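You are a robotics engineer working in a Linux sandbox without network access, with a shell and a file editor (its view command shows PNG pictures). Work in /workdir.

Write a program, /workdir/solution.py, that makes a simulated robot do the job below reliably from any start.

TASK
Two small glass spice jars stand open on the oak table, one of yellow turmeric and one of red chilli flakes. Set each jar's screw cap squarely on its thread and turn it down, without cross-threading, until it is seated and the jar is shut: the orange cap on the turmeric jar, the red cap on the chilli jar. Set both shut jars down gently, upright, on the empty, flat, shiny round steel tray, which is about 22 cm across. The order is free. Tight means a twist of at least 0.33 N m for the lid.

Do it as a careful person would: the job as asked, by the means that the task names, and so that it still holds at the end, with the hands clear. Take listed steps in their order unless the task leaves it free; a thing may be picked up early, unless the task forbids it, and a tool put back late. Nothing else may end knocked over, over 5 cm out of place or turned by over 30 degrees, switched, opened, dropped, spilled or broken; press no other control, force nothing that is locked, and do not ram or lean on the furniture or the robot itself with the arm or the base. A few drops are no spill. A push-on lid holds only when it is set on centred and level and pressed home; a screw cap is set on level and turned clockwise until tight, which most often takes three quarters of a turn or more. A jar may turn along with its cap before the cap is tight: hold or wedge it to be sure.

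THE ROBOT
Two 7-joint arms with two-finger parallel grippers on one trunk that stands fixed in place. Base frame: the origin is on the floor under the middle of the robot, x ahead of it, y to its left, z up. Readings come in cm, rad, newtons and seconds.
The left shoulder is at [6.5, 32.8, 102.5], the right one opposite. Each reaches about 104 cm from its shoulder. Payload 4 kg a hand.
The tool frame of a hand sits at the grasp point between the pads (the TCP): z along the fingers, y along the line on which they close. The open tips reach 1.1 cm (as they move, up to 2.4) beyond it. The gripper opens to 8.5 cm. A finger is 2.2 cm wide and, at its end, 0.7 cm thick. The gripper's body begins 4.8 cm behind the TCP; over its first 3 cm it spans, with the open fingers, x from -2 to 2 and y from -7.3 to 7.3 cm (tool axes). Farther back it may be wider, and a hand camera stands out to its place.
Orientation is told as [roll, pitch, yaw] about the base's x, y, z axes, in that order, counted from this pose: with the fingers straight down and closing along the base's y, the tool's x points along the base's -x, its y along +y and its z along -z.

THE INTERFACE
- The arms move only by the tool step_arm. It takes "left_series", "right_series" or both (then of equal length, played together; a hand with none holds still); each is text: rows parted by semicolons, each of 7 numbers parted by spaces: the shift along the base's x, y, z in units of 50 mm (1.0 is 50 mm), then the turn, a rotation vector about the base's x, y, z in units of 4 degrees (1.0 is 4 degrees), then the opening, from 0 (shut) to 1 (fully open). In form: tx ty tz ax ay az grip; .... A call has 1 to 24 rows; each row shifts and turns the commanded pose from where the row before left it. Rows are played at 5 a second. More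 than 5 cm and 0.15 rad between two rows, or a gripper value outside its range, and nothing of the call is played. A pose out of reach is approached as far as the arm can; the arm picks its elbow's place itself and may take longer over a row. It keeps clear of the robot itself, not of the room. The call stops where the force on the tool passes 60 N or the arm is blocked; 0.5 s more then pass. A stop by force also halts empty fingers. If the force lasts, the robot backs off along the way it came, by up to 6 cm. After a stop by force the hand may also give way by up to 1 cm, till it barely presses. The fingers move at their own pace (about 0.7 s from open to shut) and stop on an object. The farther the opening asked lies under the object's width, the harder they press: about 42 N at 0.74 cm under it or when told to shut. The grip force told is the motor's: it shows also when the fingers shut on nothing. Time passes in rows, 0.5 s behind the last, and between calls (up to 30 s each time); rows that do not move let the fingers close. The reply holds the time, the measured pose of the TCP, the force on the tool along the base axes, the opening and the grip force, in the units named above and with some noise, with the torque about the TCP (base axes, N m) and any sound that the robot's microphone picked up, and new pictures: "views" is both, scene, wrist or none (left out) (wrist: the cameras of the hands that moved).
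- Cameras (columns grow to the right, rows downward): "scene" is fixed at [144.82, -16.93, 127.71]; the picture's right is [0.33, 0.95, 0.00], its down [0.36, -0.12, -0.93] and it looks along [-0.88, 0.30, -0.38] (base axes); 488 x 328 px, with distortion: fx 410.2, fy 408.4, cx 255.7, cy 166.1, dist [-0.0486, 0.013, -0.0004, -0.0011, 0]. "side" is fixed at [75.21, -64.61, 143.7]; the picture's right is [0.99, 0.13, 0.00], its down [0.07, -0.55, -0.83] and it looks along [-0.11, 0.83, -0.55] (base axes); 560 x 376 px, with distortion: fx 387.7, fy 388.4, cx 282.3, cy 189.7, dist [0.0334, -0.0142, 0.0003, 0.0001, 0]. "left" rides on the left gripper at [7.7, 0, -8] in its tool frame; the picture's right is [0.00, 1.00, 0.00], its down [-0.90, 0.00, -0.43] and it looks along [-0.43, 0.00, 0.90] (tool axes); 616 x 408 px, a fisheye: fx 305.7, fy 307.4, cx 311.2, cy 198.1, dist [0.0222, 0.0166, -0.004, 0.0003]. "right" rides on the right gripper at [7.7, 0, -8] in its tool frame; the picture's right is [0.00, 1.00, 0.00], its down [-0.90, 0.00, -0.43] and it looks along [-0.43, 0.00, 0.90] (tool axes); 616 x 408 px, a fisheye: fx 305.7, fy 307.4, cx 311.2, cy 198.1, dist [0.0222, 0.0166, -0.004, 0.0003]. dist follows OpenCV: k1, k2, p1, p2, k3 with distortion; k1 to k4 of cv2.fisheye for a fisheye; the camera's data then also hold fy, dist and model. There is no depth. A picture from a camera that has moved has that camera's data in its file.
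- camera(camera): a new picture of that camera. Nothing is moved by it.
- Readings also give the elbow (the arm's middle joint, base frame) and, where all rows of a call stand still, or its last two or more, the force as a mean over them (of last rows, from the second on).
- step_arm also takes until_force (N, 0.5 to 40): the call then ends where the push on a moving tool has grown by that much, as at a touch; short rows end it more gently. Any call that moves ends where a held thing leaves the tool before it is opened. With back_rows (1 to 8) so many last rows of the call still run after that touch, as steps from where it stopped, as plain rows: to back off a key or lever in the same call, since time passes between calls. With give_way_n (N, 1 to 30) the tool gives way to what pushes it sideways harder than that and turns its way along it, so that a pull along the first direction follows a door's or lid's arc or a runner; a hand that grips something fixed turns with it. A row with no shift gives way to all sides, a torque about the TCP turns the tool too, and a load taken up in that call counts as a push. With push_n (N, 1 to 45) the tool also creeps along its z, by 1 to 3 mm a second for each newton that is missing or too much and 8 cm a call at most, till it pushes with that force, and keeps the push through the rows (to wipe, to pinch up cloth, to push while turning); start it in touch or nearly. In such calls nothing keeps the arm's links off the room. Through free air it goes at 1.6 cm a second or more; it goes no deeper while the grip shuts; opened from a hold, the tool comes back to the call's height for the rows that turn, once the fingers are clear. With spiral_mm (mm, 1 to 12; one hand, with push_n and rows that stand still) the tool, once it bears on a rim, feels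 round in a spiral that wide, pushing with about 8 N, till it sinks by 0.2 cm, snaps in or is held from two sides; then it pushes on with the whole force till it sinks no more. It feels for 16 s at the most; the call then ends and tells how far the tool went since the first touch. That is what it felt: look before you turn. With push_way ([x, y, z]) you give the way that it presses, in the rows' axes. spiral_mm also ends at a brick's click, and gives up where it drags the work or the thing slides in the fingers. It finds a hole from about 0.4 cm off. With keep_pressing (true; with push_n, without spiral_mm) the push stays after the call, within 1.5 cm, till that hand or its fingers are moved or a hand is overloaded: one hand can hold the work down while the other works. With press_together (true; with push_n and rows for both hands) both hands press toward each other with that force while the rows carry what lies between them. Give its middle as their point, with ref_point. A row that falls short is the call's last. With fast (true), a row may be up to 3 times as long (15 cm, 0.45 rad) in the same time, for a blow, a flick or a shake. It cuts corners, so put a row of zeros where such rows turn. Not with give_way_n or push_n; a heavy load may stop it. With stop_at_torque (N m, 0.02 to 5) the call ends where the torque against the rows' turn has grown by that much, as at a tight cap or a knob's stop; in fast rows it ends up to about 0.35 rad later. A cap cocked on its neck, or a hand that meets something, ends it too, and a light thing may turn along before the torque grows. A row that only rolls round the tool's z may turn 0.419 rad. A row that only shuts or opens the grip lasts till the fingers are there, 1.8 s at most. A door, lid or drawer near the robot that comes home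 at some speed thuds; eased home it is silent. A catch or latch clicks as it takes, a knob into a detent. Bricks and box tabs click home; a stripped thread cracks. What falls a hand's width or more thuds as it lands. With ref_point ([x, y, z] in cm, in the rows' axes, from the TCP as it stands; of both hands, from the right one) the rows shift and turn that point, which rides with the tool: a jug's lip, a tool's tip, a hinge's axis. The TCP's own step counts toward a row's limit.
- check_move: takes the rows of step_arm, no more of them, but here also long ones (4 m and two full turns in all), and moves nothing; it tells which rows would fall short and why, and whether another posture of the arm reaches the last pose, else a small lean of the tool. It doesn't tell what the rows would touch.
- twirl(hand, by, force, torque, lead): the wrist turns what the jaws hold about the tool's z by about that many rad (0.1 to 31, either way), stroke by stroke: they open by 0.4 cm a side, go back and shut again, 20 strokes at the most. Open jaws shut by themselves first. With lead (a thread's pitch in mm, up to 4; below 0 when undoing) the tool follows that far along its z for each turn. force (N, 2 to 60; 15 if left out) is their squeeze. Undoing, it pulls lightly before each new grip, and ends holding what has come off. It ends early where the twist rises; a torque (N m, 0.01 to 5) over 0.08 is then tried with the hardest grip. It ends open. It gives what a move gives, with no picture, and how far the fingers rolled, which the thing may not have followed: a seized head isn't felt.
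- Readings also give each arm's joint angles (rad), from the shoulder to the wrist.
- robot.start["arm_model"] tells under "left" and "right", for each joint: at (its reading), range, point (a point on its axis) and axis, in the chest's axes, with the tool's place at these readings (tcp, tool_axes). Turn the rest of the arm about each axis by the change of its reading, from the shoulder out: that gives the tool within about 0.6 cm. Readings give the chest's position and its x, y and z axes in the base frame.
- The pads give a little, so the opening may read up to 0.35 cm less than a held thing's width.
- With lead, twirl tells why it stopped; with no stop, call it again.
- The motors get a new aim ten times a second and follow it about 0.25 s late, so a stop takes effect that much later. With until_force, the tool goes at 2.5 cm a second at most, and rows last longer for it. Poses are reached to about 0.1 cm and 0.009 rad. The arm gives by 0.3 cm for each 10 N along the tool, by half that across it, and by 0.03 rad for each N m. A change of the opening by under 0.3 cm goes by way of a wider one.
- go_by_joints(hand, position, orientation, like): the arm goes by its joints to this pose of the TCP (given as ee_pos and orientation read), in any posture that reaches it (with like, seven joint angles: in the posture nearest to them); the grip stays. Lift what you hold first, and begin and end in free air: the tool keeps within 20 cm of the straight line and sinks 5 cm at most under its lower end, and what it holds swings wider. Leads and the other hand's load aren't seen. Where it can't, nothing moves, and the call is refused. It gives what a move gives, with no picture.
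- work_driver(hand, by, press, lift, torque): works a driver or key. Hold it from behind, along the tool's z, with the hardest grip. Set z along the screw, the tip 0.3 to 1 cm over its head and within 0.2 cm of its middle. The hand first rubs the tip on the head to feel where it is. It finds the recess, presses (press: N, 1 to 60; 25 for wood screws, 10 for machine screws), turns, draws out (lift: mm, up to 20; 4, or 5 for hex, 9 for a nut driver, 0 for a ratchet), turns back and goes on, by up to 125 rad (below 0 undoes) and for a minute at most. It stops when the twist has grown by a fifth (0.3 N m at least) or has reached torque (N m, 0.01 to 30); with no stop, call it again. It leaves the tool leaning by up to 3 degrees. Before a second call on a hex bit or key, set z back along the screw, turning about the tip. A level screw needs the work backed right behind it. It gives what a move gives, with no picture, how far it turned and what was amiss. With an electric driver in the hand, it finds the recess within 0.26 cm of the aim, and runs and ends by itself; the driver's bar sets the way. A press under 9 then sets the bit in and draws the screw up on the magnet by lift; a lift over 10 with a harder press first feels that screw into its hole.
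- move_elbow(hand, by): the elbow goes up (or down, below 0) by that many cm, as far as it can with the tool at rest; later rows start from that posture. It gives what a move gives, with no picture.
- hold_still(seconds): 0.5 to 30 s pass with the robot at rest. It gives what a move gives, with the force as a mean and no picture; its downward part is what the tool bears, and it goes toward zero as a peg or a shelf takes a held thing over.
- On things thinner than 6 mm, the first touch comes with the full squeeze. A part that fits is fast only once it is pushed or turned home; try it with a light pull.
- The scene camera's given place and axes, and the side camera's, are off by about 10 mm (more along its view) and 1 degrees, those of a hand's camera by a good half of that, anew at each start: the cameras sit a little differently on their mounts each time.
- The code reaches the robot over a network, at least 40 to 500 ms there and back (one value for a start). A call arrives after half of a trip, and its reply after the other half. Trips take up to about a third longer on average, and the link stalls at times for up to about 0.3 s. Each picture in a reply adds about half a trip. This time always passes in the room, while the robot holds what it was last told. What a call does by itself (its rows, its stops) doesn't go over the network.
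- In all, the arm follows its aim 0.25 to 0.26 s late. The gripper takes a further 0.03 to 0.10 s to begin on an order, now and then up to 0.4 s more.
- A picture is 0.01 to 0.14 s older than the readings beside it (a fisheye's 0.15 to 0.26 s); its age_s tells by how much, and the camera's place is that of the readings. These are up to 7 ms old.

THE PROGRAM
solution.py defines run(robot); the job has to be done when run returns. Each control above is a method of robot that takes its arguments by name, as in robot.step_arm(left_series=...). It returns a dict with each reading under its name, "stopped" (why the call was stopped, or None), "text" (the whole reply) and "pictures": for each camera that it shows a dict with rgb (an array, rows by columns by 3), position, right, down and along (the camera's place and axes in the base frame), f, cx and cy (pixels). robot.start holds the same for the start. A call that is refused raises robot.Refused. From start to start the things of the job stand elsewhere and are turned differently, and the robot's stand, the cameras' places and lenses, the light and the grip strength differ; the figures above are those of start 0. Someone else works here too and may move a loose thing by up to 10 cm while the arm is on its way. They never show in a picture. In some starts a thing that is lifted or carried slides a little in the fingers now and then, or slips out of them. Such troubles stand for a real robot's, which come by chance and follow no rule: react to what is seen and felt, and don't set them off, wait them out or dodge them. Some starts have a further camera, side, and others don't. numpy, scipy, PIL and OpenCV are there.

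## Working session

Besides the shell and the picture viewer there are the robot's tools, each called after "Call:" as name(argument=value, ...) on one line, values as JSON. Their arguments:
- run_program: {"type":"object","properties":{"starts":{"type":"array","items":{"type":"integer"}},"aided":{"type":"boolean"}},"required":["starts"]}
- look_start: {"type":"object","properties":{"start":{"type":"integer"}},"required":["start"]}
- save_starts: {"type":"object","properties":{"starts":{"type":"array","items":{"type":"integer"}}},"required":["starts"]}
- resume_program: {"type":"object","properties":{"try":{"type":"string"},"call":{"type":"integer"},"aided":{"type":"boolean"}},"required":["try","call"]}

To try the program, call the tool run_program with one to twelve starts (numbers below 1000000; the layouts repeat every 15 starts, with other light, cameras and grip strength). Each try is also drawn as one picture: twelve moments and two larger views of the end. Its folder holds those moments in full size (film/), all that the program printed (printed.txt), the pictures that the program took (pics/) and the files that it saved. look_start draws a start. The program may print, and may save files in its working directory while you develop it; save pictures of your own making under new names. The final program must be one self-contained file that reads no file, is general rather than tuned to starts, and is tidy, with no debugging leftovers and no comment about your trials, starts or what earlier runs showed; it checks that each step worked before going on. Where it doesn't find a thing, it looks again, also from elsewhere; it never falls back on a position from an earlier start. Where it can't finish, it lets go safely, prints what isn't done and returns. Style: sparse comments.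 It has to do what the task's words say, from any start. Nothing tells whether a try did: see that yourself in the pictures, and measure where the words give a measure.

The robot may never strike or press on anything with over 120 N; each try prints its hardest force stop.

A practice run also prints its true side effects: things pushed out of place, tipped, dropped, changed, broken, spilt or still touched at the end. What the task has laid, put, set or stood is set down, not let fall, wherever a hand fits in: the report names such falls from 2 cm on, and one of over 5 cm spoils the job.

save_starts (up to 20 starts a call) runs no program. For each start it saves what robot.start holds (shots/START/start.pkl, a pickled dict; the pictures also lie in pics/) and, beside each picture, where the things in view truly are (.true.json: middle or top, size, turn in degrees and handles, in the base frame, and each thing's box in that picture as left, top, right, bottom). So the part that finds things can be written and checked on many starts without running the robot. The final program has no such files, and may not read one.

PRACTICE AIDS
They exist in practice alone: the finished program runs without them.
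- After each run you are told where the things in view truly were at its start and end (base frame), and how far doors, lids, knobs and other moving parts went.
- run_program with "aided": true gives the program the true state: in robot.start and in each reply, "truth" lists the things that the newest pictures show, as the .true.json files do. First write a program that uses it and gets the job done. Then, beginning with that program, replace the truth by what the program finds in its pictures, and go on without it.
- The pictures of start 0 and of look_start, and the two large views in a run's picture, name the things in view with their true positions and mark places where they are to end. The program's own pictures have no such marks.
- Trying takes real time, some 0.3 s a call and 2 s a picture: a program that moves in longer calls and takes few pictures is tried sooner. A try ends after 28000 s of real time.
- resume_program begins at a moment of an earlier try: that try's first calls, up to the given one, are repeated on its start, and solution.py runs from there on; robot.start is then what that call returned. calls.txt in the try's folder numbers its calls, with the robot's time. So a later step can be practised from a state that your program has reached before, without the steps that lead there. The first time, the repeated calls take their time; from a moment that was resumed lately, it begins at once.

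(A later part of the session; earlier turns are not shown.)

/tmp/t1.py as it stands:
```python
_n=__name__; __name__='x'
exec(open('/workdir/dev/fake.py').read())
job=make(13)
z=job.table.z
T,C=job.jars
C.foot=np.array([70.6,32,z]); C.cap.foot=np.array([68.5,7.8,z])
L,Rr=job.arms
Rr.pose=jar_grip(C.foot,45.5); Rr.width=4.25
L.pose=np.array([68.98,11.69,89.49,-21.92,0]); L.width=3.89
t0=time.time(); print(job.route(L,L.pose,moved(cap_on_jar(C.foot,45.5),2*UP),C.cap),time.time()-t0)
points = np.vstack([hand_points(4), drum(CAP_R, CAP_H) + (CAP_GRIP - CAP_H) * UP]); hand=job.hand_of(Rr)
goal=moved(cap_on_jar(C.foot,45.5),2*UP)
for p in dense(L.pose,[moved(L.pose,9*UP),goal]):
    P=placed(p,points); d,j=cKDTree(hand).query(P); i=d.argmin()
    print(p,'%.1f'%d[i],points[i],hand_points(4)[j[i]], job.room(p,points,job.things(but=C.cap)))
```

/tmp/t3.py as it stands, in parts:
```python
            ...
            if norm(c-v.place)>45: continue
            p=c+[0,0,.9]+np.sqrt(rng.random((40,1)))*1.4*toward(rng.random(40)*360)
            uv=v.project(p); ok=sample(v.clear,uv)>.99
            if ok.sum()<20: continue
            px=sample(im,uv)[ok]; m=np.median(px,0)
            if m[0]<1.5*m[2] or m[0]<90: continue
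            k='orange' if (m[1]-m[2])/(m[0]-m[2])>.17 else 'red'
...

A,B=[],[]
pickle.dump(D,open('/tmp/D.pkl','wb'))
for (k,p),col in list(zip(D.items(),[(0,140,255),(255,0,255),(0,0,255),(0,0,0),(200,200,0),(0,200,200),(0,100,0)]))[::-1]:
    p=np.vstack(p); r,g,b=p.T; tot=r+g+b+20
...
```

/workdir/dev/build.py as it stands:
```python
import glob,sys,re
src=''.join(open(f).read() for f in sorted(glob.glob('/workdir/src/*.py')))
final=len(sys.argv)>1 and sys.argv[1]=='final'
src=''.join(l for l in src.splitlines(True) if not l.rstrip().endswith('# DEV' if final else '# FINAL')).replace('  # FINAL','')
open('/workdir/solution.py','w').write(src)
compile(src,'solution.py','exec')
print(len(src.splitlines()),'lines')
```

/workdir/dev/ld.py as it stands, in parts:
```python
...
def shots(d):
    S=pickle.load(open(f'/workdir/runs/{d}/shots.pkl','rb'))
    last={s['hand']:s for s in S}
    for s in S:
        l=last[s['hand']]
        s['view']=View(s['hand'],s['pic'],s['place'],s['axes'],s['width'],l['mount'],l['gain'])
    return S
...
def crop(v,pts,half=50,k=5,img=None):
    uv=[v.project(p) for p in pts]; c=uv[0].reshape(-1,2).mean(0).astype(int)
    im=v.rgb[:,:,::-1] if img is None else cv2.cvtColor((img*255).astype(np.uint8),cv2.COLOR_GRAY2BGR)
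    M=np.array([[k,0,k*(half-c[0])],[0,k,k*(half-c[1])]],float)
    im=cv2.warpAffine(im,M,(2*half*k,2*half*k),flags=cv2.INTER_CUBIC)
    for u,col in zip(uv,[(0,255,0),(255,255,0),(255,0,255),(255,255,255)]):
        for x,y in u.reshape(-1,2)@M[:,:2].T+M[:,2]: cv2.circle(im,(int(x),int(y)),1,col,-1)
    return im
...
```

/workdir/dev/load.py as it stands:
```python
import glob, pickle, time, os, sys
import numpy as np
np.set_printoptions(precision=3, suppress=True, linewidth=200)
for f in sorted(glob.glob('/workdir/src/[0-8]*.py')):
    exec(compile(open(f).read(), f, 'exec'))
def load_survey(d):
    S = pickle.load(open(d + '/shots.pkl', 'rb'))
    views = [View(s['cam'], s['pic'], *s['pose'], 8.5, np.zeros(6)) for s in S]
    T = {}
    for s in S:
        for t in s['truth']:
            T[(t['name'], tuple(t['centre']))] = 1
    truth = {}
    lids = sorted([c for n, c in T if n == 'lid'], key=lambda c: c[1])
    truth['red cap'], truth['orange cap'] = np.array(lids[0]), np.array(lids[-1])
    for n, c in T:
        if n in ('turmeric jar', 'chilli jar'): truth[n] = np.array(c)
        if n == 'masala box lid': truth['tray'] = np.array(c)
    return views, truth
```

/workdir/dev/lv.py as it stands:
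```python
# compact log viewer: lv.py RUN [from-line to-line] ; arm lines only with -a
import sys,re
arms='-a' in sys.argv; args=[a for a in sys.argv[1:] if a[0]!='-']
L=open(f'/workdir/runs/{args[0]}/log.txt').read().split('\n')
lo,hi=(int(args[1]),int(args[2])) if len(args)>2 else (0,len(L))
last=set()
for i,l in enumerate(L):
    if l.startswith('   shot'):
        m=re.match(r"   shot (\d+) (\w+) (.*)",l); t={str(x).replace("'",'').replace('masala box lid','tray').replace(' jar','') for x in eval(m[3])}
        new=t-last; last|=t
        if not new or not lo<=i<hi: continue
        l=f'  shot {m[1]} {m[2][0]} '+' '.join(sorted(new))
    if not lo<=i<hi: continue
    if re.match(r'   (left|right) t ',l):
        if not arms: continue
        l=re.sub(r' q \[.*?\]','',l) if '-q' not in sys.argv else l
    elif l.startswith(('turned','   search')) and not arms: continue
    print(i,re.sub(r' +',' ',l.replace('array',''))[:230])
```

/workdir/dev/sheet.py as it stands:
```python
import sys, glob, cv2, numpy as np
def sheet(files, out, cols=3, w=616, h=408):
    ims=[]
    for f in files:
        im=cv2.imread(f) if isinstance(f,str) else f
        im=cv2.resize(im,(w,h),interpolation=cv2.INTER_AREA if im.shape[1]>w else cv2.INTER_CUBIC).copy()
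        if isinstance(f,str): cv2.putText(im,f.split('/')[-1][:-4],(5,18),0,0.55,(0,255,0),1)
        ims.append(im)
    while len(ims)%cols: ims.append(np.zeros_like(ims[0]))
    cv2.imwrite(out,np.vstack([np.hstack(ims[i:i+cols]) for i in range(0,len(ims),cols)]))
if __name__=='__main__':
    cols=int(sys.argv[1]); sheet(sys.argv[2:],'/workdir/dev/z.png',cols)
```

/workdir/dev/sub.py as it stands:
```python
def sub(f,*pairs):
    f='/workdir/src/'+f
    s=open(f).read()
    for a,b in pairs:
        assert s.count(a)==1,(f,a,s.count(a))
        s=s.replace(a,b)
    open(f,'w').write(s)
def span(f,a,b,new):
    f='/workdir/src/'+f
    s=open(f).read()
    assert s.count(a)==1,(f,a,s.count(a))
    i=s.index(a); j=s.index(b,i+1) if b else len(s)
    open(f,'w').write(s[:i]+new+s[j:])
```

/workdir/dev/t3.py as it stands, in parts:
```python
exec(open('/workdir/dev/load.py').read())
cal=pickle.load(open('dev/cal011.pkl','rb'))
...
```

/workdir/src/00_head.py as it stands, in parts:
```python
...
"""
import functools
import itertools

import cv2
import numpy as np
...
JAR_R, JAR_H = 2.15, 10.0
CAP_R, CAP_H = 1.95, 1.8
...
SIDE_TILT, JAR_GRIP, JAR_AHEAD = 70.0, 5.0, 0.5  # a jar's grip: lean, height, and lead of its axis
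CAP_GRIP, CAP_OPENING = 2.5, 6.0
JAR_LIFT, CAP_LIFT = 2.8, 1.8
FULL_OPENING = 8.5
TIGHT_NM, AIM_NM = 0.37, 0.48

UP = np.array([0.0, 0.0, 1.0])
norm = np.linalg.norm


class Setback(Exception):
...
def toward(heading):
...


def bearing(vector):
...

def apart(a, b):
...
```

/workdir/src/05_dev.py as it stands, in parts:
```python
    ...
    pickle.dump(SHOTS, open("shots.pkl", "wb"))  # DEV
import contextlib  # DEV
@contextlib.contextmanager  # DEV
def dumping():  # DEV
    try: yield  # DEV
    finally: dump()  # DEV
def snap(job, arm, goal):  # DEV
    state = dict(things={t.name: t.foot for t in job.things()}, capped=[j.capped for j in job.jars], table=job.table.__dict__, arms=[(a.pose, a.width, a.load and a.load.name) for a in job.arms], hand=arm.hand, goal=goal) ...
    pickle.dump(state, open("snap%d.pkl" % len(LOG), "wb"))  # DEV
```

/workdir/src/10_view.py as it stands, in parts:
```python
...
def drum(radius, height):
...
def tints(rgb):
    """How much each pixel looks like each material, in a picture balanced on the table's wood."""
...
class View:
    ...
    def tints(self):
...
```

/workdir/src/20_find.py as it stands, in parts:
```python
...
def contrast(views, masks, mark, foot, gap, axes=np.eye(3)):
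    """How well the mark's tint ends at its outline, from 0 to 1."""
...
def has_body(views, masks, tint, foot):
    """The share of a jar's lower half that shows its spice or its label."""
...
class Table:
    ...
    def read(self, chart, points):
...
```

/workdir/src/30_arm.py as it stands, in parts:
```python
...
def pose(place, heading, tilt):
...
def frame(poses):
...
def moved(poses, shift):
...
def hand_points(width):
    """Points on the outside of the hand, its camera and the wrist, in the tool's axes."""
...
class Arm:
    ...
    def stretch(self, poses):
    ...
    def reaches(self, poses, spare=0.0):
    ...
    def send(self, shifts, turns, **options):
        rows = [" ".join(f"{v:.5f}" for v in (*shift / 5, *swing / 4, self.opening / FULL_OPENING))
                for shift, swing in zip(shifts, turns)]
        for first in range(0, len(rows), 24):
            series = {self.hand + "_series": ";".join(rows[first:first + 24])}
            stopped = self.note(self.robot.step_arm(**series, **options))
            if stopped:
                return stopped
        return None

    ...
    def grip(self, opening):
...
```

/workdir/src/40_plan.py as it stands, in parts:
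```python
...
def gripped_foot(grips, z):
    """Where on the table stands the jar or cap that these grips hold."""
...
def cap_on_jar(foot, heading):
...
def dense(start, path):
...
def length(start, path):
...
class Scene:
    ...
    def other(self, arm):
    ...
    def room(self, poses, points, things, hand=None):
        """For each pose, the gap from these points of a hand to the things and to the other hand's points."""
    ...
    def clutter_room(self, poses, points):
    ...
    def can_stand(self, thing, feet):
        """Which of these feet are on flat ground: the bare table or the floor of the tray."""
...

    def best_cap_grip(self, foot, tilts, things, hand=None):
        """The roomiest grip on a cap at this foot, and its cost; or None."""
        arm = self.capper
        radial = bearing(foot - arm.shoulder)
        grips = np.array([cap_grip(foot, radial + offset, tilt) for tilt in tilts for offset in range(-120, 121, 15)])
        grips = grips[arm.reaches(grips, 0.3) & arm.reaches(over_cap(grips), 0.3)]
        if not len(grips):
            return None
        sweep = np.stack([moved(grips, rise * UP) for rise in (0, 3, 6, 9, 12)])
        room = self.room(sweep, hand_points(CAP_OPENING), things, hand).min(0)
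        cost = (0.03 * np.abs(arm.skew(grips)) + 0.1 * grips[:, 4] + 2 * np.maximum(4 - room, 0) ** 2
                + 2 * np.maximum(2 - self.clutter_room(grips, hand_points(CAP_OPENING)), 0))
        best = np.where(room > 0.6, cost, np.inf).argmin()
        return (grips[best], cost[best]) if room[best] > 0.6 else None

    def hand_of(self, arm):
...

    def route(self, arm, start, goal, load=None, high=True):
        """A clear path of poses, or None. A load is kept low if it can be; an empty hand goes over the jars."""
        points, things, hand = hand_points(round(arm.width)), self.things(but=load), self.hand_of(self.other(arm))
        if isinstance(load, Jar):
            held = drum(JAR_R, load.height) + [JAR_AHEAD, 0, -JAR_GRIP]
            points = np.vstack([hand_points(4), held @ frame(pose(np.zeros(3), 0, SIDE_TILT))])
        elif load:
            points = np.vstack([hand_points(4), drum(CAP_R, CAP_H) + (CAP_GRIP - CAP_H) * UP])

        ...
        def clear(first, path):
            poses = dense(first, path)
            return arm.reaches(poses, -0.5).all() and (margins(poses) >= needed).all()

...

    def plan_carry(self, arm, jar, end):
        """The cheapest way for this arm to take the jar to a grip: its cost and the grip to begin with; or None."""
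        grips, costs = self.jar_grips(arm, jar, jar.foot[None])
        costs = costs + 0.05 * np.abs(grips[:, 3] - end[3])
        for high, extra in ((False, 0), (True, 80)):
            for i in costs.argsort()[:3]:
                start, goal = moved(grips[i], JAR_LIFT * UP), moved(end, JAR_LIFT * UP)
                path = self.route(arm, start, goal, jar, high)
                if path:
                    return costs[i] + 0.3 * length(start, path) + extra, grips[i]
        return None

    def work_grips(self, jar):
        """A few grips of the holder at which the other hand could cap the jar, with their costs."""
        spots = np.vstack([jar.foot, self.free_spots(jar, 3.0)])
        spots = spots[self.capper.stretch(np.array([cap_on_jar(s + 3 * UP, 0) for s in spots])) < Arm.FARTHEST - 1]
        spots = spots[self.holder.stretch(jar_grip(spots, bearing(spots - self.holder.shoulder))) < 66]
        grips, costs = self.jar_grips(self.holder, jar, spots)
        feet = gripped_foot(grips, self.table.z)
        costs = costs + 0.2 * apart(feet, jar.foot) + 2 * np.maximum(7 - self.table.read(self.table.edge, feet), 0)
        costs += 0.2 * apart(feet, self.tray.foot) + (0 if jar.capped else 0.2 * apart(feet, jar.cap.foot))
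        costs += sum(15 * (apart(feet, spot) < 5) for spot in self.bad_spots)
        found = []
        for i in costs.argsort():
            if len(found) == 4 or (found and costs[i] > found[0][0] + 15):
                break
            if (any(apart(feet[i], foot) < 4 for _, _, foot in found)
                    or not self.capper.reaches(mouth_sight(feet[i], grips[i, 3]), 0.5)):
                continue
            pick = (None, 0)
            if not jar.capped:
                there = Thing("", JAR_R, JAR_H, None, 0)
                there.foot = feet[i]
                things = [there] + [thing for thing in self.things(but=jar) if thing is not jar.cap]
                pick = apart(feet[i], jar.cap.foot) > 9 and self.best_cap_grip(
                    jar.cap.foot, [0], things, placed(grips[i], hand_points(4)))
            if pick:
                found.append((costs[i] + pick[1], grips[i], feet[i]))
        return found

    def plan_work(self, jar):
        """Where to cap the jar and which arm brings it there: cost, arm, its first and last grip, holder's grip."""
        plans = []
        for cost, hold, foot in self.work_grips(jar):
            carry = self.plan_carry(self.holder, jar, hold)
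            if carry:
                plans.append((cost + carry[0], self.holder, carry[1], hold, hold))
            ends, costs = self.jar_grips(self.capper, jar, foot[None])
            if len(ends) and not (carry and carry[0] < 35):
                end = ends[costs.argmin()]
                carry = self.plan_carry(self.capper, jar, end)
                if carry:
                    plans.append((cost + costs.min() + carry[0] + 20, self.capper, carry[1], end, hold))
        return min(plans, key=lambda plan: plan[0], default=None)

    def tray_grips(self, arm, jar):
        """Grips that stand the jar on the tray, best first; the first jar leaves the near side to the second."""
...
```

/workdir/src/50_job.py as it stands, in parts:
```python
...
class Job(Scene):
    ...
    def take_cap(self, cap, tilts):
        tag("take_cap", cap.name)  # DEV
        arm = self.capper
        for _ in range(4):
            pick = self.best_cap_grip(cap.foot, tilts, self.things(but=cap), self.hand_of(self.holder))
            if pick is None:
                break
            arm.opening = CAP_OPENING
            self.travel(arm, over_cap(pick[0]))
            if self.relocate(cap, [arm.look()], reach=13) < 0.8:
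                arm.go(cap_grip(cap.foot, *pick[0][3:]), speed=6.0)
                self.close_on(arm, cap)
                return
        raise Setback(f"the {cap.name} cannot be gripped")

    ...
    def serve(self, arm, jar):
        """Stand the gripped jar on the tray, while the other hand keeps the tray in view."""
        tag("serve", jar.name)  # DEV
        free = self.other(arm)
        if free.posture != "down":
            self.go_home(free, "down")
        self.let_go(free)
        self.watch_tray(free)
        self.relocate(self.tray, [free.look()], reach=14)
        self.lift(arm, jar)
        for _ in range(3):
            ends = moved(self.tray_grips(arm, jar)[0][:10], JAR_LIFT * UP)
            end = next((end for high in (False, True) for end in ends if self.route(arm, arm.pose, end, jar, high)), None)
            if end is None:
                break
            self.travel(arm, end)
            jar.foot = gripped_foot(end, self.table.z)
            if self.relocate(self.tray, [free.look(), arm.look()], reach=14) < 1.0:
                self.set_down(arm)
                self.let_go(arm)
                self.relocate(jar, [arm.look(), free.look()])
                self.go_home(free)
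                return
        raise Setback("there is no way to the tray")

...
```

```bash
cd /workdir && python3 - <<'EOF'
exec(open('dev/sub.py').read())
sub('00_head.py',('import functools\n','import contextlib\nimport functools\n'),
('TIGHT_NM, AIM_NM = 0.37, 0.48\n','TIGHT_NM, AIM_NM = 0.37, 0.48\nLOW, OVER, ANY_WAY = range(3)  # kinds of path, from the best to the last resort\n'))
sub('05_dev.py',('import contextlib  # DEV\n',''))
span('40_plan.py','    def route(','    def plan_carry','''    def route(self, arm, start, goal, load=None, worst=ANY_WAY):
        """A clear path of poses, or None. A load is kept low if it can be; an empty hand goes over the jars."""
        points, things, hand = hand_points(round(arm.width)), self.things(but=load), self.hand_of(self.other(arm))
        if isinstance(load, Jar):
            held = drum(JAR_R, load.height) + [JAR_AHEAD, 0, -JAR_GRIP]
            points = np.vstack([hand_points(4), held @ frame(pose(np.zeros(3), 0, SIDE_TILT))])
        elif load:
            points = np.vstack([hand_points(4), drum(CAP_R, CAP_H) + (CAP_GRIP - CAP_H) * UP])
        heights = (13.5, 15, 16.5, 18, 21, 24, 28)[0 if load else 2:]

        def margins(poses):
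            edge = self.table.read(self.table.edge, poses[:, :3]).min() if load else np.inf
            return np.array([self.room(poses, points, things, hand).min(), self.clutter_room(poses, points).min(), edge])

        def clear(first, path, wanted=(1.7, 0.7, 3.2)):
            poses = dense(first, path)
            return arm.reaches(poses, -0.5).all() and (margins(poses) >= np.minimum(at_ends, wanted)).all()

        def raised(at, height):
            at = moved(at, max(self.table.z + height - at[2], 0) * UP)
            while arm.stretch(at) > arm.FARTHEST - 0.5:
                at = moved(at, 0.5 * toward(bearing(arm.shoulder - at[:3])))
            return at

        def risk(path):
            return length(start, path) + 6 * np.sum(~self.can_stand(load, dense(start, path)[:, :3]))

        def clear_paths():
            if load and abs(start[2] - goal[2]) < 3:
                vias = [(start + goal) / 2 + [x, y, 0, swing, 0] for x, y, swing in
                        itertools.product(range(-18, 19, 6), range(-18, 19, 6), (-20, 0, 20))]
                paths = sorted([[goal]] + [[via, goal] for via in vias], key=risk)[:90]
                yield from (path for path in paths if clear(start, path))
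            if worst >= OVER:
                paths = ([raised(start, height), raised(goal, height), goal] for height in heights)
                yield from (path for path in paths if clear(start, path))
            for wanted in [(1.7, 0.7, 3.2), (0.9, 0, 0)] if worst >= ANY_WAY else []:
                steps = list(itertools.product((-5, 0, 5), (-5, 0, 5), [0], (-35, 0, 35), [0]))
                fans = [[via for via in (raised(at + step, height) for step in steps for height in heights[::2])
                         if clear(at, [via], wanted)] for at in (start, goal)]
                paths = sorted(([*vias, goal] for vias in itertools.product(*fans)), key=lambda p: length(start, p))
                yield from (path for path in paths[::len(paths) // 300 + 1] if clear(start, path, wanted))

        at_ends = margins(np.array([start, goal])) - 0.3
        return next(clear_paths(), None)

''')
sub('40_plan.py',('for high, extra in ((False, 0), (True, 80)):','for worst, extra in ((LOW, 0), (OVER, 80)):'),
('self.route(arm, start, goal, jar, high)','self.route(arm, start, goal, jar, worst)'),
('''    def best_cap_grip(self, foot, tilts, things, hand=None):
        """The roomiest grip on a cap at this foot, and its cost; or None."""
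        arm = self.capper
''','''    def best_cap_grip(self, cap, tilts):
        """The roomiest grip on the cap, and its cost; or None."""
        arm, foot = self.capper, cap.foot
'''),
('room = self.room(sweep, hand_points(CAP_OPENING), things, hand).min(0)','room = self.room(sweep, hand_points(CAP_OPENING), self.things(but=cap), self.hand_of(self.holder)).min(0)'))
span('40_plan.py','            pick = (None, 0)\n','    def plan_work','''            with self.supposing(jar, grips[i]):
                extra = 0.0 if jar.capped else self.fetching_cost(jar)
            if extra is not None:
                found.append((costs[i] + extra, grips[i], feet[i]))
        return found

''')
sub('40_plan.py',('    def work_grips(self, jar):','''    @contextlib.contextmanager
    def supposing(self, jar, hold):
        """Plan for a while as if the holder had the jar in this grip."""
        kept = jar.foot, self.holder.pose, self.holder.width
        jar.foot, self.holder.pose, self.holder.width = gripped_foot(hold, self.table.z), hold, 2 * JAR_R
        yield
        jar.foot, self.holder.pose, self.holder.width = kept

    def fetching_cost(self, jar):
        """The cost of bringing the held jar its cap, or None."""
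        pick = apart(jar.foot, jar.cap.foot) > 9 and self.best_cap_grip(jar.cap, [0])
        if not pick:
            return None
        goal = moved(cap_on_jar(jar.foot, self.holder.pose[3]), 2 * UP)
        path = self.route(self.capper, moved(pick[0], CAP_LIFT * UP), goal, jar.cap, OVER)
        return pick[1] + (path[1][2] - goal[2] if path else 40)

    def work_grips(self, jar):'''),
('if len(found) == 4 or (found and costs[i] > found[0][0] + 15):','if len(found) == 8 or (len(found) > 1 and costs[i] > min(found, key=first)[0] + 10):'),
('return min(plans, key=lambda plan: plan[0], default=None)\n\n    def tray_grips','return min(plans, key=first, default=None)\n\n    def tray_grips'),
('return min(plans, key=lambda plan: plan[0], default=None)\n\n    def is_served','return min(plans, key=first, default=None)\n\n    def is_served'),
('def clear(first, path,','def clear(origin, path,'),('poses = dense(first, path)','poses = dense(origin, path)'),
('''            if (any(apart(feet[i], foot) < 4 for _, _, foot in found)''','''            if (any(apart(feet[i], foot) + 0.3 * abs(grips[i, 3] - grip[3]) < 4 for _, grip, foot in found)'''),
('''                found.append((costs[i] + extra, grips[i], feet[i]))
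        return found''','''                found.append((costs[i] + extra, grips[i], feet[i]))
        return sorted(found, key=first)[:4]'''))
sub('00_head.py',('norm = np.linalg.norm\n','norm = np.linalg.norm\nfirst = operator.itemgetter(0)\n'),('import itertools\n','import itertools\nimport operator\n'))
sub('30_arm.py',('for first in range(0, len(rows), 24):','for i in range(0, len(rows), 24):'),('rows[first:first + 24]','rows[i:i + 24]'))
sub('50_job.py',('self.best_cap_grip(cap.foot, tilts, self.things(but=cap), self.hand_of(self.holder))','self.best_cap_grip(cap, tilts)'),
('end = next((end for high in (False, True) for end in ends if self.route(arm, arm.pose, end, jar, high)), None)','end = next((end for worst in (LOW, OVER) for end in ends if self.route(arm, arm.pose, end, jar, worst)), None)'))
EOF
python3 dev/build.py; sed -i '/^points = /,$d' /tmp/t1.py; python3 /tmp/t1.py; python3 dev/fake.py 0 1 2 3 5 6 7 8 10 11 13 14 | sed 's/array//g; s/np.float64//; s/  */ /g' | cut -c1-200
```

```text
1264 lines
[array([ 68.25,  13.47, 101.48, -56.92,   0.  ]), array([72.11, 27.29, 98.48, 10.5 ,  0.  ]), array([70.6 , 32.  , 98.38, 45.5 ,  0.  ])] 4.350929021835327
0 [('turmeric jar', ([69.03, 40.45])), ('chilli jar', ([89.69, 18.42])), ('orange cap', ([67.85, 20.02])), ('red cap', ([67.84, 6.01])), ('tray', ([79.03, -9.74]))] 4.3
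 turmeric jar ((32.0), 'right', ([68.71, 40.06, 90.08, 49.65, 70. ]), ([63.69, 37.61, 90.08, 51.05, 70. ]), ([63.69, 37.61, 90.08, 51.05, 70. ])) True 1.3
 chilli jar ((39.3), 'right', ([89.26, 18.16, 90.08, 31.88, 70. ]), ([61.57, 15.74, 90.08, 31.58, 70. ]), ([61.57, 15.74, 90.08, 31.58, 70. ])) True 0.7
1 [('turmeric jar', ([72.77, 30.61])), ('chilli jar', ([94.39, 1.02])), ('orange cap', ([68.19, 15.06])), ('red cap', ([68.16, 1. ])), ('tray', ([ 72.08, -17.58]))] 4.1
 turmeric jar ((30.4), 'right', ([72.41, 30.27, 90.11, 43.93, 70. ]), ([63.67, 31.63, 90.11, 48.59, 70. ]), ([63.67, 31.63, 90.11, 48.59, 70. ])) True 1.3
 chilli jar None False 0.3
2 [('turmeric jar', ([78.95, 47.07])), ('chilli jar', ([87.65, 1.21])), ('orange cap', ([68.14, 25.04])), ('red cap', ([68.13, 11.05])), ('tray', ([ 66.61, -10.93]))] 3.9
 turmeric jar ((54.2), 'left', ([78.46, 46.98, 90.1 , 10.63, 70. ]), ([63.5 , 37.96, 90.1 , 4.6 , 70. ]), ([63.62, 37.67, 90.1 , 41.08, 70. ])) True 1.1
 chilli jar ((35.0), 'right', ([87.19, 1.01, 90.1 , 23.07, 70. ]), ([61.58, 19.72, 90.1 , 33.82, 70. ]), ([61.58, 19.72, 90.1 , 33.82, 70. ])) True 0.7
3 [('turmeric jar', ([79.5 , 25.77])), ('chilli jar', ([81.35, 2.94])), ('orange cap', ([63.02, 20.08])), ('red cap', ([63.01, 6.03])), ('tray', ([ 62.25, -15.33]))] 3.9
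 turmeric jar ((26.8), 'right', ([79.12, 25.46, 90.12, 38.93, 70. ]), ([57.62, 11.67, 90.12, 41.26, 70. ]), ([57.62, 11.67, 90.12, 41.26, 70. ])) True 2.5
 chilli jar ((35.1), 'right', ([80.9 , 2.72, 90.12, 25.86, 70. ]), ([57.54, 13.81, 90.12, 22.48, 70. ]), ([57.54, 13.81, 90.12, 22.48, 70. ])) True 1.1
5 [('turmeric jar', ([75.44, 42.04])), ('chilli jar', ([73.8 , 11.09])), ('orange cap', ([67.88, 24.87])), ('red cap', ([67.87, 10.88])), ('tray', ([69.7 , -7.48]))] 3.7
 turmeric jar ((52.0), 'left', ([74.94, 41.98, 90.13, 7.15, 70. ]), ([63.5 , 37.96, 90.13, 4.62, 70. ]), ([63.62, 37.67, 90.13, 41.09, 70. ])) True 1.2
 chilli jar ((25.2), 'right', ([73.38, 10.82, 90.13, 33.42, 70. ]), ([61.58, 19.72, 90.13, 33.83, 70. ]), ([61.58, 19.72, 90.13, 33.83, 70. ])) True 0.6
6 [('turmeric jar', ([58.72, 31.44])), ('chilli jar', ([74.37, 15.2 ])), ('orange cap', ([62.88, 25. ])), ('red cap', ([62.89, 11. ])), ('tray', ([ 63.63, -12.69]))] 4.1
 turmeric jar ((22.8), 'right', ([58.4 , 31.05, 90.08, 51.07, 70. ]), ([59.59, 3.71, 90.08, 34.89, 70. ]), ([59.59, 3.71, 90.08, 34.89, 70. ])) True 1.5
 chilli jar ((142.1), 'right', ([73.96, 14.91, 90.08, 35.55, 70. ]), ([57.6 , 45.7 , 90.08, 36.95, 70. ]), ([57.6 , 45.7 , 90.08, 36.95, 70. ])) True 10.2
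7 [('turmeric jar', ([62.02, 23.63])), ('chilli jar', ([77.7 , 23.18])), ('orange cap', ([67.98, 14.82])), ('red cap', ([67.96, 0.88])), ('tray', ([ 66.23, -31.36]))] 4.0
 turmeric jar ((27.5), 'right', ([61.67, 23.28, 90.21, 45.6 , 70. ]), ([63.55, 23.79, 90.21, 24.78, 70. ]), ([63.55, 23.79, 90.21, 24.78, 70. ])) True 0.8
 chilli jar None False 0.1
8 [('turmeric jar', ([64.02, 27.88])), ('chilli jar', ([66.95, 4.03])), ('orange cap', ([73.12, 25.02])), ('red cap', ([73.1 , 11.04])), ('tray', ([ 79.1 , -16.61]))] 3.0
 turmeric jar ((28.0), 'right', ([63.67, 27.52, 90.05, 46.7 , 70. ]), ([67.56, 33.77, 90.05, 27.51, 70. ]), ([67.56, 33.77, 90.05, 27.51, 70. ])) False 0.7
 chilli jar None False 0.0
10 [('turmeric jar', ([93.2 , 2.26])), ('chilli jar', ([ 86.78, -17.96])), ('orange cap', ([68.04, 20.17])), ('red cap', ([68.03, 6.12])), ('tray', ([ 67.14, -16.57]))] 3.4
 turmeric jar ((28.3), 'right', ([92.74, 2.07, 90.06, 22.28, 70. ]), ([61.58, 1.73, 90.06, 32.32, 70. ]), ([61.58, 1.73, 90.06, 32.32, 70. ])) True 0.5
 chilli jar ((40.3), 'right', ([ 86.29, -18.06, 90.06, 10.89, 70. ]), ([61.57, 15.74, 90.06, 31.41, 70. ]), ([61.57, 15.74, 90.06, 31.41, 70. ])) True 0.7
11 [('turmeric jar', ([79.1, 26.3])), ('chilli jar', ([67.44, 23.95])), ('orange cap', ([63.13, 14.92])), ('red cap', ([63.11, 0.93])), ('tray', ([ 74.91, -19.02]))] 3.7
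 turmeric jar None True 0.4
 chilli jar ((28.7), 'right', ([67.07, 23.61, 90.1 , 43.13, 70. ]), ([63.64, 21.65, 90.1 , 43.8 , 70. ]), ([63.64, 21.65, 90.1 , 43.8 , 70. ])) True 0.6
13 [('turmeric jar', ([87.04, 27.53])), ('chilli jar', ([87.79, 7.78])), ('orange cap', ([73.15, 20.19])), ('red cap', ([73.12, 6.16])), ('tray', ([ 77.58, -10.24]))] 2.7
 turmeric jar ((46.8), 'left', ([86.54, 27.56, 89.98, -3.66, 70. ]), ([ 67.53, 12.16, 89.98, -18.57, 70. ]), ([67.6 , 11.7 , 89.98, 36.37, 70. ])) True 0.6
 chilli jar None False 0.1
14 [('turmeric jar', ([86.81, 14.39])), ('chilli jar', ([80.03, 23.08])), ('orange cap', ([68.12, 15.18])), ('red cap', ([68.1 , 1.13])), ('tray', ([ 69.98, -32.27]))] 3.2
 turmeric jar ((36.1), 'right', ([86.44, 14.07, 90.01, 40.7 , 70. ]), ([61.65, 5.64, 90.01, 45.29, 70. ]), ([61.65, 5.64, 90.01, 45.29, 70. ])) True 0.9
 chilli jar None False 0.4
```

Call:
run_program(starts=[20,21,22,23,24,25,26,27,28,29,30,31], aided=true)

```text
start 20: the program ran to its end; ended at 390 s after 209 calls; force stops 0; side effects: none; picture: runs/015_start20/film.png
truly, at the start (base frame, cm): turmeric jar middle [75.7, 42.3, 90.0], turned 2.0 degrees; chilli jar middle [74.0, 11.2, 90.0], turned -102.0 degrees; masala box lid middle [69.8, -7.5, 85.6], turned 111.0 degrees
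truly, at the end (base frame, cm): turmeric jar middle [65.5, -4.8, 90.2], turned -35.0 degrees; chilli jar middle [73.0, -12.2, 90.2], turned -118.0 degrees; masala box lid middle [69.8, -7.5, 85.6], turned 111.0 degrees; lid middle [73.0, -12.2, 94.7], turned 78.0 degrees; lid middle [65.5, -4.8, 94.7], turned 43.0 degrees
chilli jar turned 262 twist 0.46
turmeric jar turned 264 twist 0.45

start 21: the program ran to its end; ended at 381 s after 205 calls; force stops 0; side effects: none; picture: runs/015_start21/film.png
truly, at the start (base frame, cm): turmeric jar middle [58.8, 31.6, 90.0], turned 1.0 degrees; chilli jar middle [74.5, 15.2, 90.0], turned 14.0 degrees; masala box lid middle [63.7, -12.8, 85.6], turned -54.0 degrees; lid middle [63.0, 25.0, 85.9], turned -90.0 degrees; lid middle [63.0, 11.0, 85.9], turned -90.0 degrees
truly, at the end (base frame, cm): turmeric jar middle [66.7, -17.3, 90.2], turned -35.0 degrees; chilli jar middle [59.3, -10.0, 90.2], turned -19.0 degrees; masala box lid middle [63.7, -12.8, 85.6], turned -54.0 degrees; lid middle [66.7, -17.3, 94.7], turned 30.0 degrees; lid middle [59.3, -10.0, 94.7], turned 116.0 degrees
turmeric jar turned 267 twist 0.51
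chilli jar turned 261 twist 0.48

start 22: the program ran to its end; ended at 428 s after 214 calls; force stops 0; side effects: none; picture: runs/015_start22/film.png
truly, at the start (base frame, cm): turmeric jar middle [62.0, 23.9, 90.0], turned 30.0 degrees; chilli jar middle [77.9, 23.4, 90.0], turned -58.0 degrees; masala box lid middle [66.3, -31.3, 85.6], turned 77.0 degrees; lid middle [68.0, 1.0, 85.9], turned -90.0 degrees; lid middle [68.0, 15.0, 85.9], turned -90.0 degrees
truly, at the end (base frame, cm): turmeric jar middle [69.7, -36.2, 90.2], turned -18.0 degrees; chilli jar middle [64.1, -30.0, 90.2], turned -92.0 degrees; masala box lid middle [66.3, -31.3, 85.6], turned 77.0 degrees; lid middle [64.1, -30.0, 94.7], turned 119.0 degrees; lid middle [69.7, -36.2, 94.7], turned 36.0 degrees
turmeric jar turned 265 twist 0.47
chilli jar turned 261 twist 0.45

start 23: the program ran to its end; ended at 433 s after 207 calls; force stops 0; side effects: none; picture: runs/015_start23/film.png
truly, at the start (base frame, cm): turmeric jar middle [63.8, 27.9, 90.0], turned 99.0 degrees; chilli jar middle [66.8, 4.1, 90.0], turned 18.0 degrees; masala box lid middle [78.9, -16.6, 85.6], turned 88.0 degrees; lid middle [73.0, 25.0, 85.9], turned -90.0 degrees
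truly, at the end (base frame, cm): turmeric jar middle [83.9, -19.6, 90.2], turned 62.0 degrees; chilli jar middle [76.4, -17.1, 90.2], turned -1.0 degrees; masala box lid middle [78.9, -16.6, 85.6], turned 88.0 degrees; lid middle [76.4, -17.1, 94.7], turned 70.0 degrees; lid middle [83.9, -19.6, 94.7], turned -5.0 degrees
turmeric jar turned 265 twist 0.47
chilli jar turned 262 twist 0.46

start 24: the program ran to its end; ended at 449 s after 211 calls; force stops 0; side effects: none; picture: runs/015_start24/film.png
truly, at the start (base frame, cm): turmeric jar middle [79.7, 40.3, 90.0], turned 40.0 degrees; chilli jar middle [80.6, 13.6, 90.0], turned 171.0 degrees; masala box lid middle [68.9, -24.3, 85.6], turned -166.0 degrees; lid middle [68.0, 25.0, 85.9], turned -90.0 degrees; lid middle [68.0, 11.0, 85.9], turned -90.0 degrees
truly, at the end (base frame, cm): turmeric jar middle [63.7, -24.5, 90.2], turned -7.0 degrees; chilli jar middle [71.8, -29.1, 90.2], turned 138.0 degrees; masala box lid middle [68.9, -24.3, 85.6], turned -166.0 degrees; lid middle [63.7, -24.5, 94.7], turned 30.0 degrees; lid middle [71.8, -29.1, 94.7], turned 2.0 degrees
chilli jar turned 265 twist 0.52
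turmeric jar turned 263 twist 0.45

start 25: the program ran to its end; ended at 403 s after 230 calls; force stops 0; side effects: none; picture: runs/015_start25/film.png
truly, at the start (base frame, cm): turmeric jar middle [93.2, 2.2, 90.0], turned -101.0 degrees; chilli jar middle [86.8, -18.0, 90.0], turned -77.0 degrees; masala box lid middle [67.1, -16.7, 85.6], turned -78.0 degrees; lid middle [68.0, 6.0, 85.9], turned -90.0 degrees
truly, at the end (base frame, cm): turmeric jar middle [61.7, -17.6, 90.2], turned -119.0 degrees; chilli jar middle [70.1, -22.4, 90.2], turned -73.0 degrees; masala box lid middle [67.1, -17.6, 85.6], turned -77.0 degrees; lid middle [70.1, -22.4, 94.7], turned 81.0 degrees; lid middle [61.7, -17.6, 94.7], turned 27.0 degrees
chilli jar turned 260 twist 0.45
turmeric jar turned 265 twist 0.46
Trying again: the turmeric jar touched something on its way
Trying again: the turmeric jar touched something on its way

start 26: the program ran to its end; ended at 406 s after 218 calls; force stops 0; side effects: none; picture: runs/015_start26/film.png
truly, at the start (base frame, cm): turmeric jar middle [79.1, 26.4, 90.0], turned -134.0 degrees; chilli jar middle [67.3, 24.1, 90.0], turned 41.0 degrees; masala box lid middle [74.8, -18.9, 85.6], turned -108.0 degrees; lid middle [63.0, 1.0, 85.9], turned -90.0 degrees; lid middle [63.0, 15.0, 85.9], turned -90.0 degrees
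truly, at the end (base frame, cm): turmeric jar middle [70.1, -16.3, 90.2], turned -154.0 degrees; chilli jar middle [77.7, -23.6, 90.2], turned 2.0 degrees; masala box lid middle [74.8, -18.9, 85.6], turned -108.0 degrees; lid middle [77.7, -23.6, 94.7], turned 44.0 degrees; lid middle [70.1, -16.3, 94.7], turned 53.0 degrees; wooden tikki presser middle [88.0, -38.5, 90.8], turned -90.0 degrees; salt cup middle [85.7, 50.2, 86.8], turned -90.0 degrees
chilli jar turned 263 twist 0.46
turmeric jar turned 265 twist 0.46
Trying again: the turmeric jar touched something on its way

start 27: the program ran to its end; ended at 401 s after 211 calls; force stops 0; side effects: none; picture: runs/015_start27/film.png
truly, at the start (base frame, cm): turmeric jar middle [72.9, -7.9, 90.0], turned 100.0 degrees; chilli jar middle [85.8, 12.6, 90.0], turned 72.0 degrees; masala box lid middle [68.5, -32.5, 85.6], turned 15.0 degrees; lid middle [68.0, 15.0, 85.9], turned -90.0 degrees; lid middle [68.0, 1.0, 85.9], turned -90.0 degrees
truly, at the end (base frame, cm): turmeric jar middle [71.4, -37.4, 90.2], turned 72.0 degrees; chilli jar middle [66.5, -27.9, 90.2], turned 49.0 degrees; masala box lid middle [68.5, -32.5, 85.6], turned 15.0 degrees; lid middle [71.4, -37.4, 94.7], turned 16.0 degrees; lid middle [66.5, -27.9, 94.7], turned 88.0 degrees
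turmeric jar turned 268 twist 0.45
chilli jar turned 259 twist 0.45

start 28: the program ran to its end; ended at 515 s after 232 calls; force stops 0; side effects: none; picture: runs/015_start28/film.png
truly, at the start (base frame, cm): turmeric jar middle [87.0, 27.4, 90.0], turned 138.0 degrees; chilli jar middle [87.7, 7.6, 90.0], turned -60.0 degrees; masala box lid middle [77.4, -10.4, 85.6], turned -97.0 degrees; lid middle [73.0, 6.0, 85.9], turned -90.0 degrees; lid middle [73.0, 20.0, 85.9], turned -90.0 degrees
truly, at the end (base frame, cm): turmeric jar middle [87.9, -11.6, 90.2], turned 138.0 degrees; chilli jar middle [80.0, -6.8, 90.2], turned -68.0 degrees; masala box lid middle [84.6, -6.9, 85.6], turned -97.0 degrees
turmeric jar turned 264 twist 0.46
chilli jar turned 261 twist 0.45

start 29: the program ran to its end; ended at 453 s after 239 calls; force stops 0; side effects: none; picture: runs/015_start29/film.png
truly, at the start (base frame, cm): turmeric jar middle [86.7, 14.2, 90.0], turned 170.0 degrees; chilli jar middle [80.0, 22.9, 90.0], turned 27.0 degrees; masala box lid middle [69.9, -32.2, 85.6], turned -4.0 degrees; lid middle [68.0, 15.0, 85.9], turned -90.0 degrees; lid middle [68.0, 1.0, 85.9], turned -90.0 degrees
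truly, at the end (base frame, cm): turmeric jar middle [73.1, -37.3, 90.2], turned 131.0 degrees; chilli jar middle [67.2, -32.4, 90.2], turned -14.0 degrees; masala box lid middle [69.9, -32.2, 85.6], turned -4.0 degrees; lid middle [67.2, -32.4, 94.7], turned 86.0 degrees; lid middle [73.1, -37.3, 94.7], turned 95.0 degrees
turmeric jar turned 263 twist 0.48
Trying again: the chilli jar has slid in the fingers
chilli jar turned 261 twist 0.46
Trying again: the chilli jar touched something on its way

start 30: the program ran to its end; ended at 611 s after 342 calls; force stops 0; side effects: none; picture: runs/015_start30/film.png
truly, at the start (base frame, cm): turmeric jar middle [69.3, 40.6, 90.0], turned 144.0 degrees; chilli jar middle [89.9, 18.3, 90.0], turned 117.0 degrees; masala box lid middle [79.1, -9.8, 85.6], turned 91.0 degrees; lid middle [68.0, 6.0, 85.9], turned -90.0 degrees; lid middle [68.0, 20.0, 85.9], turned -90.0 degrees
truly, at the end (base frame, cm): turmeric jar middle [82.3, -15.0, 90.2], turned 108.0 degrees; chilli jar middle [77.1, -5.3, 90.2], turned 107.0 degrees; masala box lid middle [79.1, -9.8, 85.6], turned 91.0 degrees; lid middle [82.3, -15.0, 94.7], turned 49.0 degrees
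turmeric jar turned 265 twist 0.47
chilli jar turned 263 twist 0.45
Trying again: no jar can be worked on
Trying again: no jar can be worked on
Trying again: no jar can be worked on
Trying again: no jar can be worked on
Not done: the turmeric jar is not on the tray

start 31: the program ran to its end; ended at 391 s after 209 calls; force stops 0; side effects: none; picture: runs/015_start31/film.png
truly, at the start (base frame, cm): turmeric jar middle [72.6, 30.6, 90.0], turned -121.0 degrees; chilli jar middle [94.2, 1.0, 90.0], turned 27.0 degrees; masala box lid middle [71.9, -17.6, 85.6], turned -117.0 degrees; lid middle [68.0, 1.0, 85.9], turned -90.0 degrees
truly, at the end (base frame, cm): turmeric jar middle [75.0, -22.5, 90.2], turned -156.0 degrees; chilli jar middle [67.5, -20.5, 90.2], turned 18.0 degrees; masala box lid middle [71.9, -17.6, 85.6], turned -117.0 degrees; lid middle [67.5, -20.5, 94.7], turned 82.0 degrees; lid middle [75.0, -22.5, 94.7], turned 34.0 degrees
turmeric jar turned 263 twist 0.45
chilli jar turned 261 twist 0.47
```

```bash
cd /workdir && python3 dev/lv.py 015_start28 | grep -n -i "tray\|==\|SETB" | cut -c1-190 | head -40; echo; python3 dev/lv.py 015_start25 | sed -n '/serve turm/,$p' | cut -c1-200 | head -50; echo; grep -A12 "^== survey" runs/015_start30/log.txt | head -0;  grep "search turm\|found turm\|found chil" runs/015_start30/log.txt | sed -n 4,24p
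```

```text
1:2 == survey cpu 0
2:5  shot 0 l (chilli, [87.7, 7.6, 90.0], -60.0, 0) (lid, [73.0, 20.0, 85.9], -90.0, 0) (lid, [73.0, 6.0, 85.9], -90.0, 0) (tray, [77.4, -10.4, 85.6], -97.0, 0) (turmeric, [87.0, 27.4, 90.0]
8:43 found tray [ 77.48 -10.26 85.11]
9:44 == take_cap orange cap cpu 8
11:50 == bring_cap_near orange cap cpu 8
13:58 == take_cap red cap cpu 8
16:64 == bring_cap_near red cap cpu 8
19:73 == take_jar turmeric jar cpu 10
20:77  shot 10 l (lid, [68.1, 9.8, 85.9], -90.0, 0) (tray, [84.6, -6.9, 85.6], -97.0, 0)
23:84 == carry turmeric jar cpu 10
25:93 == take_jar turmeric jar cpu 10
29:105 == find_mouth turmeric jar cpu 10
32:110 == take_cap orange cap cpu 10
34:116 == put_cap_on orange cap cpu 10
40:128 == tighten turmeric jar cpu 10
42:215 == serve turmeric jar cpu 10
44:220 relocate tray [77.13 -9.2 85.11] change [-0.34 1.05 0. ] fit 0.04
46:226 relocate tray [84.86 -7.02 85.11] change [ 0. -0.02 0. ] fit 0.64
51:236 == take_jar chilli jar cpu 12
54:246 == carry chilli jar cpu 12
56:253 == find_mouth chilli jar cpu 12
59:258 == take_cap red cap cpu 12
61:265 == put_cap_on red cap cpu 12
66:276 == tighten chilli jar cpu 12
68:360 == serve chilli jar cpu 12
69:365 relocate tray [84.91 -7.04 85.11] change [ 0.05 -0.01 0. ] fit 0.68
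71:370 relocate tray [84.78 -6.88 85.11] change [-0.14 0.15 0. ] fit 0.53
75:380 == survey cpu 13
78:411 found tray [84.81 -6.68 85.11]

315 == serve turmeric jar cpu 10
320 relocate tray [ 66.98 -17.02 85.15] change [-0.1 -0.1 0. ] fit 0.42
323 SETBACK the turmeric jar touched something on its way
325 touched at 2.88
328 plans [('turmeric jar', (7, 'right', ([63.22, 0.23, 90.15, 30.47, 70. ]), None, None))]
330 == take_jar turmeric jar cpu 11
333  shot 36 r (lid, [63.8, 0.7, 94.5], 43.0, 0) (turmeric, [63.8, 0.7, 90.0], -103.0, 0)
334 relocate turmeric jar [63.63 0.57 85.15] change [-0.02 0.08 0. ] fit 0.79
337 relocate turmeric jar [63.57 0.55 85.15] change [-0.07 -0.02 0. ] fit 0.62
340 == serve turmeric jar cpu 11
342  shot 38 l (lid, [63.8, 0.7, 94.5], 44.0, 0)
343 relocate tray [ 66.97 -16.98 85.15] change [-0.01 0.04 0. ] fit 0.43
346 SETBACK the turmeric jar touched something on its way
349 touched at 2.68
352 plans [('turmeric jar', (6, 'right', ([66.17, -2.77, 90.15, 27.01, 70. ]), None, None))]
354 == take_jar turmeric jar cpu 11
357  shot 39 r (chilli, [70.1, -22.4, 90.2], -73.0, 0) (lid, [67.1, -2.3, 94.5], 38.0, 0) (lid, [70.1, -22.4, 94.7], 81.0, 0) (tray, [67.1, -17.6, 85.6], -77.0, 0) (turmeric, [67.1, -2.3, 90.0], -108.
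358 relocate turmeric jar [66.87 -2.31 85.15] change [0.25 0.24 0. ] fit 0.79
361 relocate turmeric jar [66.87 -2.34 85.15] change [-0. -0.03 0. ] fit 0.66
364 == serve turmeric jar cpu 11
366  shot 41 l (lid, [67.2, -2.3, 94.5], 38.0, 0) (turmeric, [67.1, -2.4, 90.0], -109.0, 0)
367 relocate tray [ 66.97 -17.65 85.15] change [-0.01 -0.66 0. ] fit 0.39
370  shot 42 l (lid, [61.6, -17.7, 97.3], 27.0, 0) (turmeric, [61.6, -17.7, 92.8], -119.0, 0)
372 relocate tray [ 66.96 -17.6 85.15] change [-0. 0.04 0. ] fit 0.53
374 touched at 0.17
377  shot 44 r (lid, [61.7, -17.6, 94.7], 27.0, 0) (turmeric, [61.7, -17.6, 90.2], -119.0, 0)
379 relocate turmeric jar [ 61.52 -17.63 85.15] change [-0.04 0.06 0. ] fit 0.47
382 == survey cpu 12
403 found turmeric jar [ 61.69 -17.56 85.15]
406 found chilli jar [ 70.09 -22.28 85.15]
413 found tray [ 67.13 -17.4 85.15]
414 

found turmeric jar [69.09 40.14 85.15]
found chilli jar [89.64 18.21 85.15]
   search turmeric jar [ 82.42 -14.94  85.15] 0.11
found turmeric jar None
found chilli jar [77.04 -5.39 85.15]
   search turmeric jar [ 82.31 -15.03  85.15] 0.18
found turmeric jar None
found chilli jar [77.02 -5.37 85.15]
   search turmeric jar [ 81.99 -15.1   85.15] 0.1
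found turmeric jar None
found chilli jar [77.03 -5.4  85.15]
   search turmeric jar [ 82.26 -15.03  85.15] 0.18
found turmeric jar None
found chilli jar [77.03 -5.35 85.15]
   search turmeric jar [ 82.49 -14.87  85.15] 0.12
found turmeric jar None
found chilli jar [77.05 -5.34 85.15]
   search turmeric jar [ 82.16 -15.03  85.15] 0.18
found turmeric jar None
found chilli jar [77.04 -5.36 85.15]
   search turmeric jar [ 82.06 -15.07  85.15] 0.1
```

```bash
cd /workdir && cat > /tmp/t5.py <<'EOF'
exec(open('/workdir/dev/ld.py').read())
S=shots('015_start30')
i0=[i for i,s in enumerate(S) if s['tag']=='survey' and i>10][0]
ims=[];ims2=[]
foot=np.array([82.3,-15,85.2])
for s in S[i0:i0+8]:
    v=s['view']; c=foot+6*UP
    half=int(np.clip(2400/norm(c-v.place),30,130))
    ims.append(crop(v,[c[None]],half,3)); ims2.append(crop(v,[c[None]],half,3,v.tints['orange']))
    print(s['hand'],round(contrast([v],[v.clear],('orange',1.95,5.9,10.3),foot,.6),2),round(has_body([v],[v.clear],'yellow',foot),2))
sheet(ims+ims2,'/tmp/a.png',8,170,170)
EOF
python3 /tmp/t5.py
```

```text
left 0.47 0.04
left 0.43 0.45
left 0.0 0.0
left 0.0 0.57
right 0.11 0.31
right 0.08 0.56
right 0.08 0.59
right 0.26 0.63
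```

View /tmp/a.png

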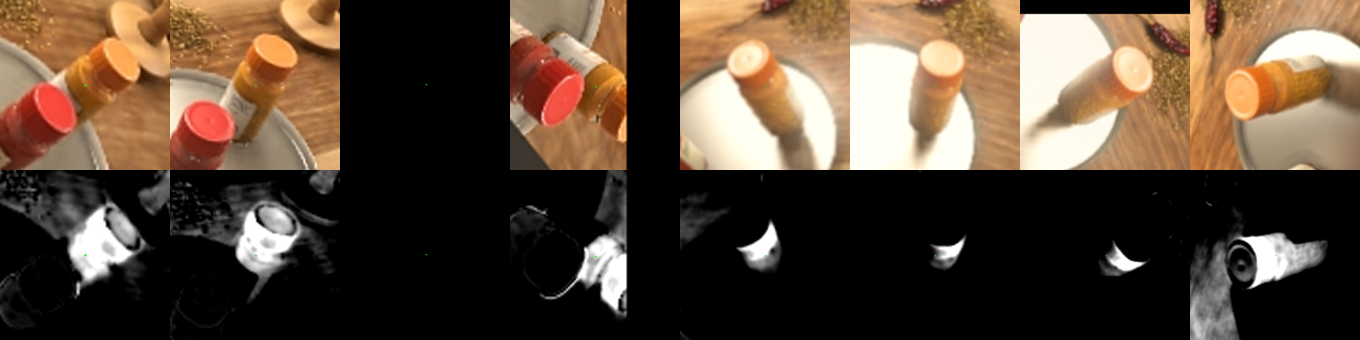

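```bash
cd /workdir && sed -i "s/^for d in (.*/for d in ['015_start%d'%i for i in range(20,32)]:/; s/S\[:45\]/S[:52]/; s/rng.random((40,1))/rng.random((24,1))/; s/rng.random(40)/rng.random(24)/; s/ok.sum()<20/ok.sum()<12/; s/m\[0\]<1.5\*m\[2\]/m[0]<1.25*m[2]/" /tmp/t3.py && sed -i 's/px=sample(im,uv)\[ok\]; m=/px=sample(im,uv)[ok]; raw=sample(v.rgb,uv)[ok]; m=/' /tmp/t3.py && sed -i "s/^A,B=\[\],\[\]/A,B=[],[]; D={k:D[k] for k in ('wood','yellow','chilli','orangeJ','orange','red','redJ')}/; s/\[(0,140,255),(255,0,255),(0,0,255),(0,0,0),(200,200,0),(0,200,200),(0,100,0)\]/[(200,200,0),(0,200,200),(0,100,0),(255,0,255),(0,140,255),(0,0,255),(0,0,0)]/" /tmp/t3.py && python3 /tmp/t3.py
```

```text
(no output)
```

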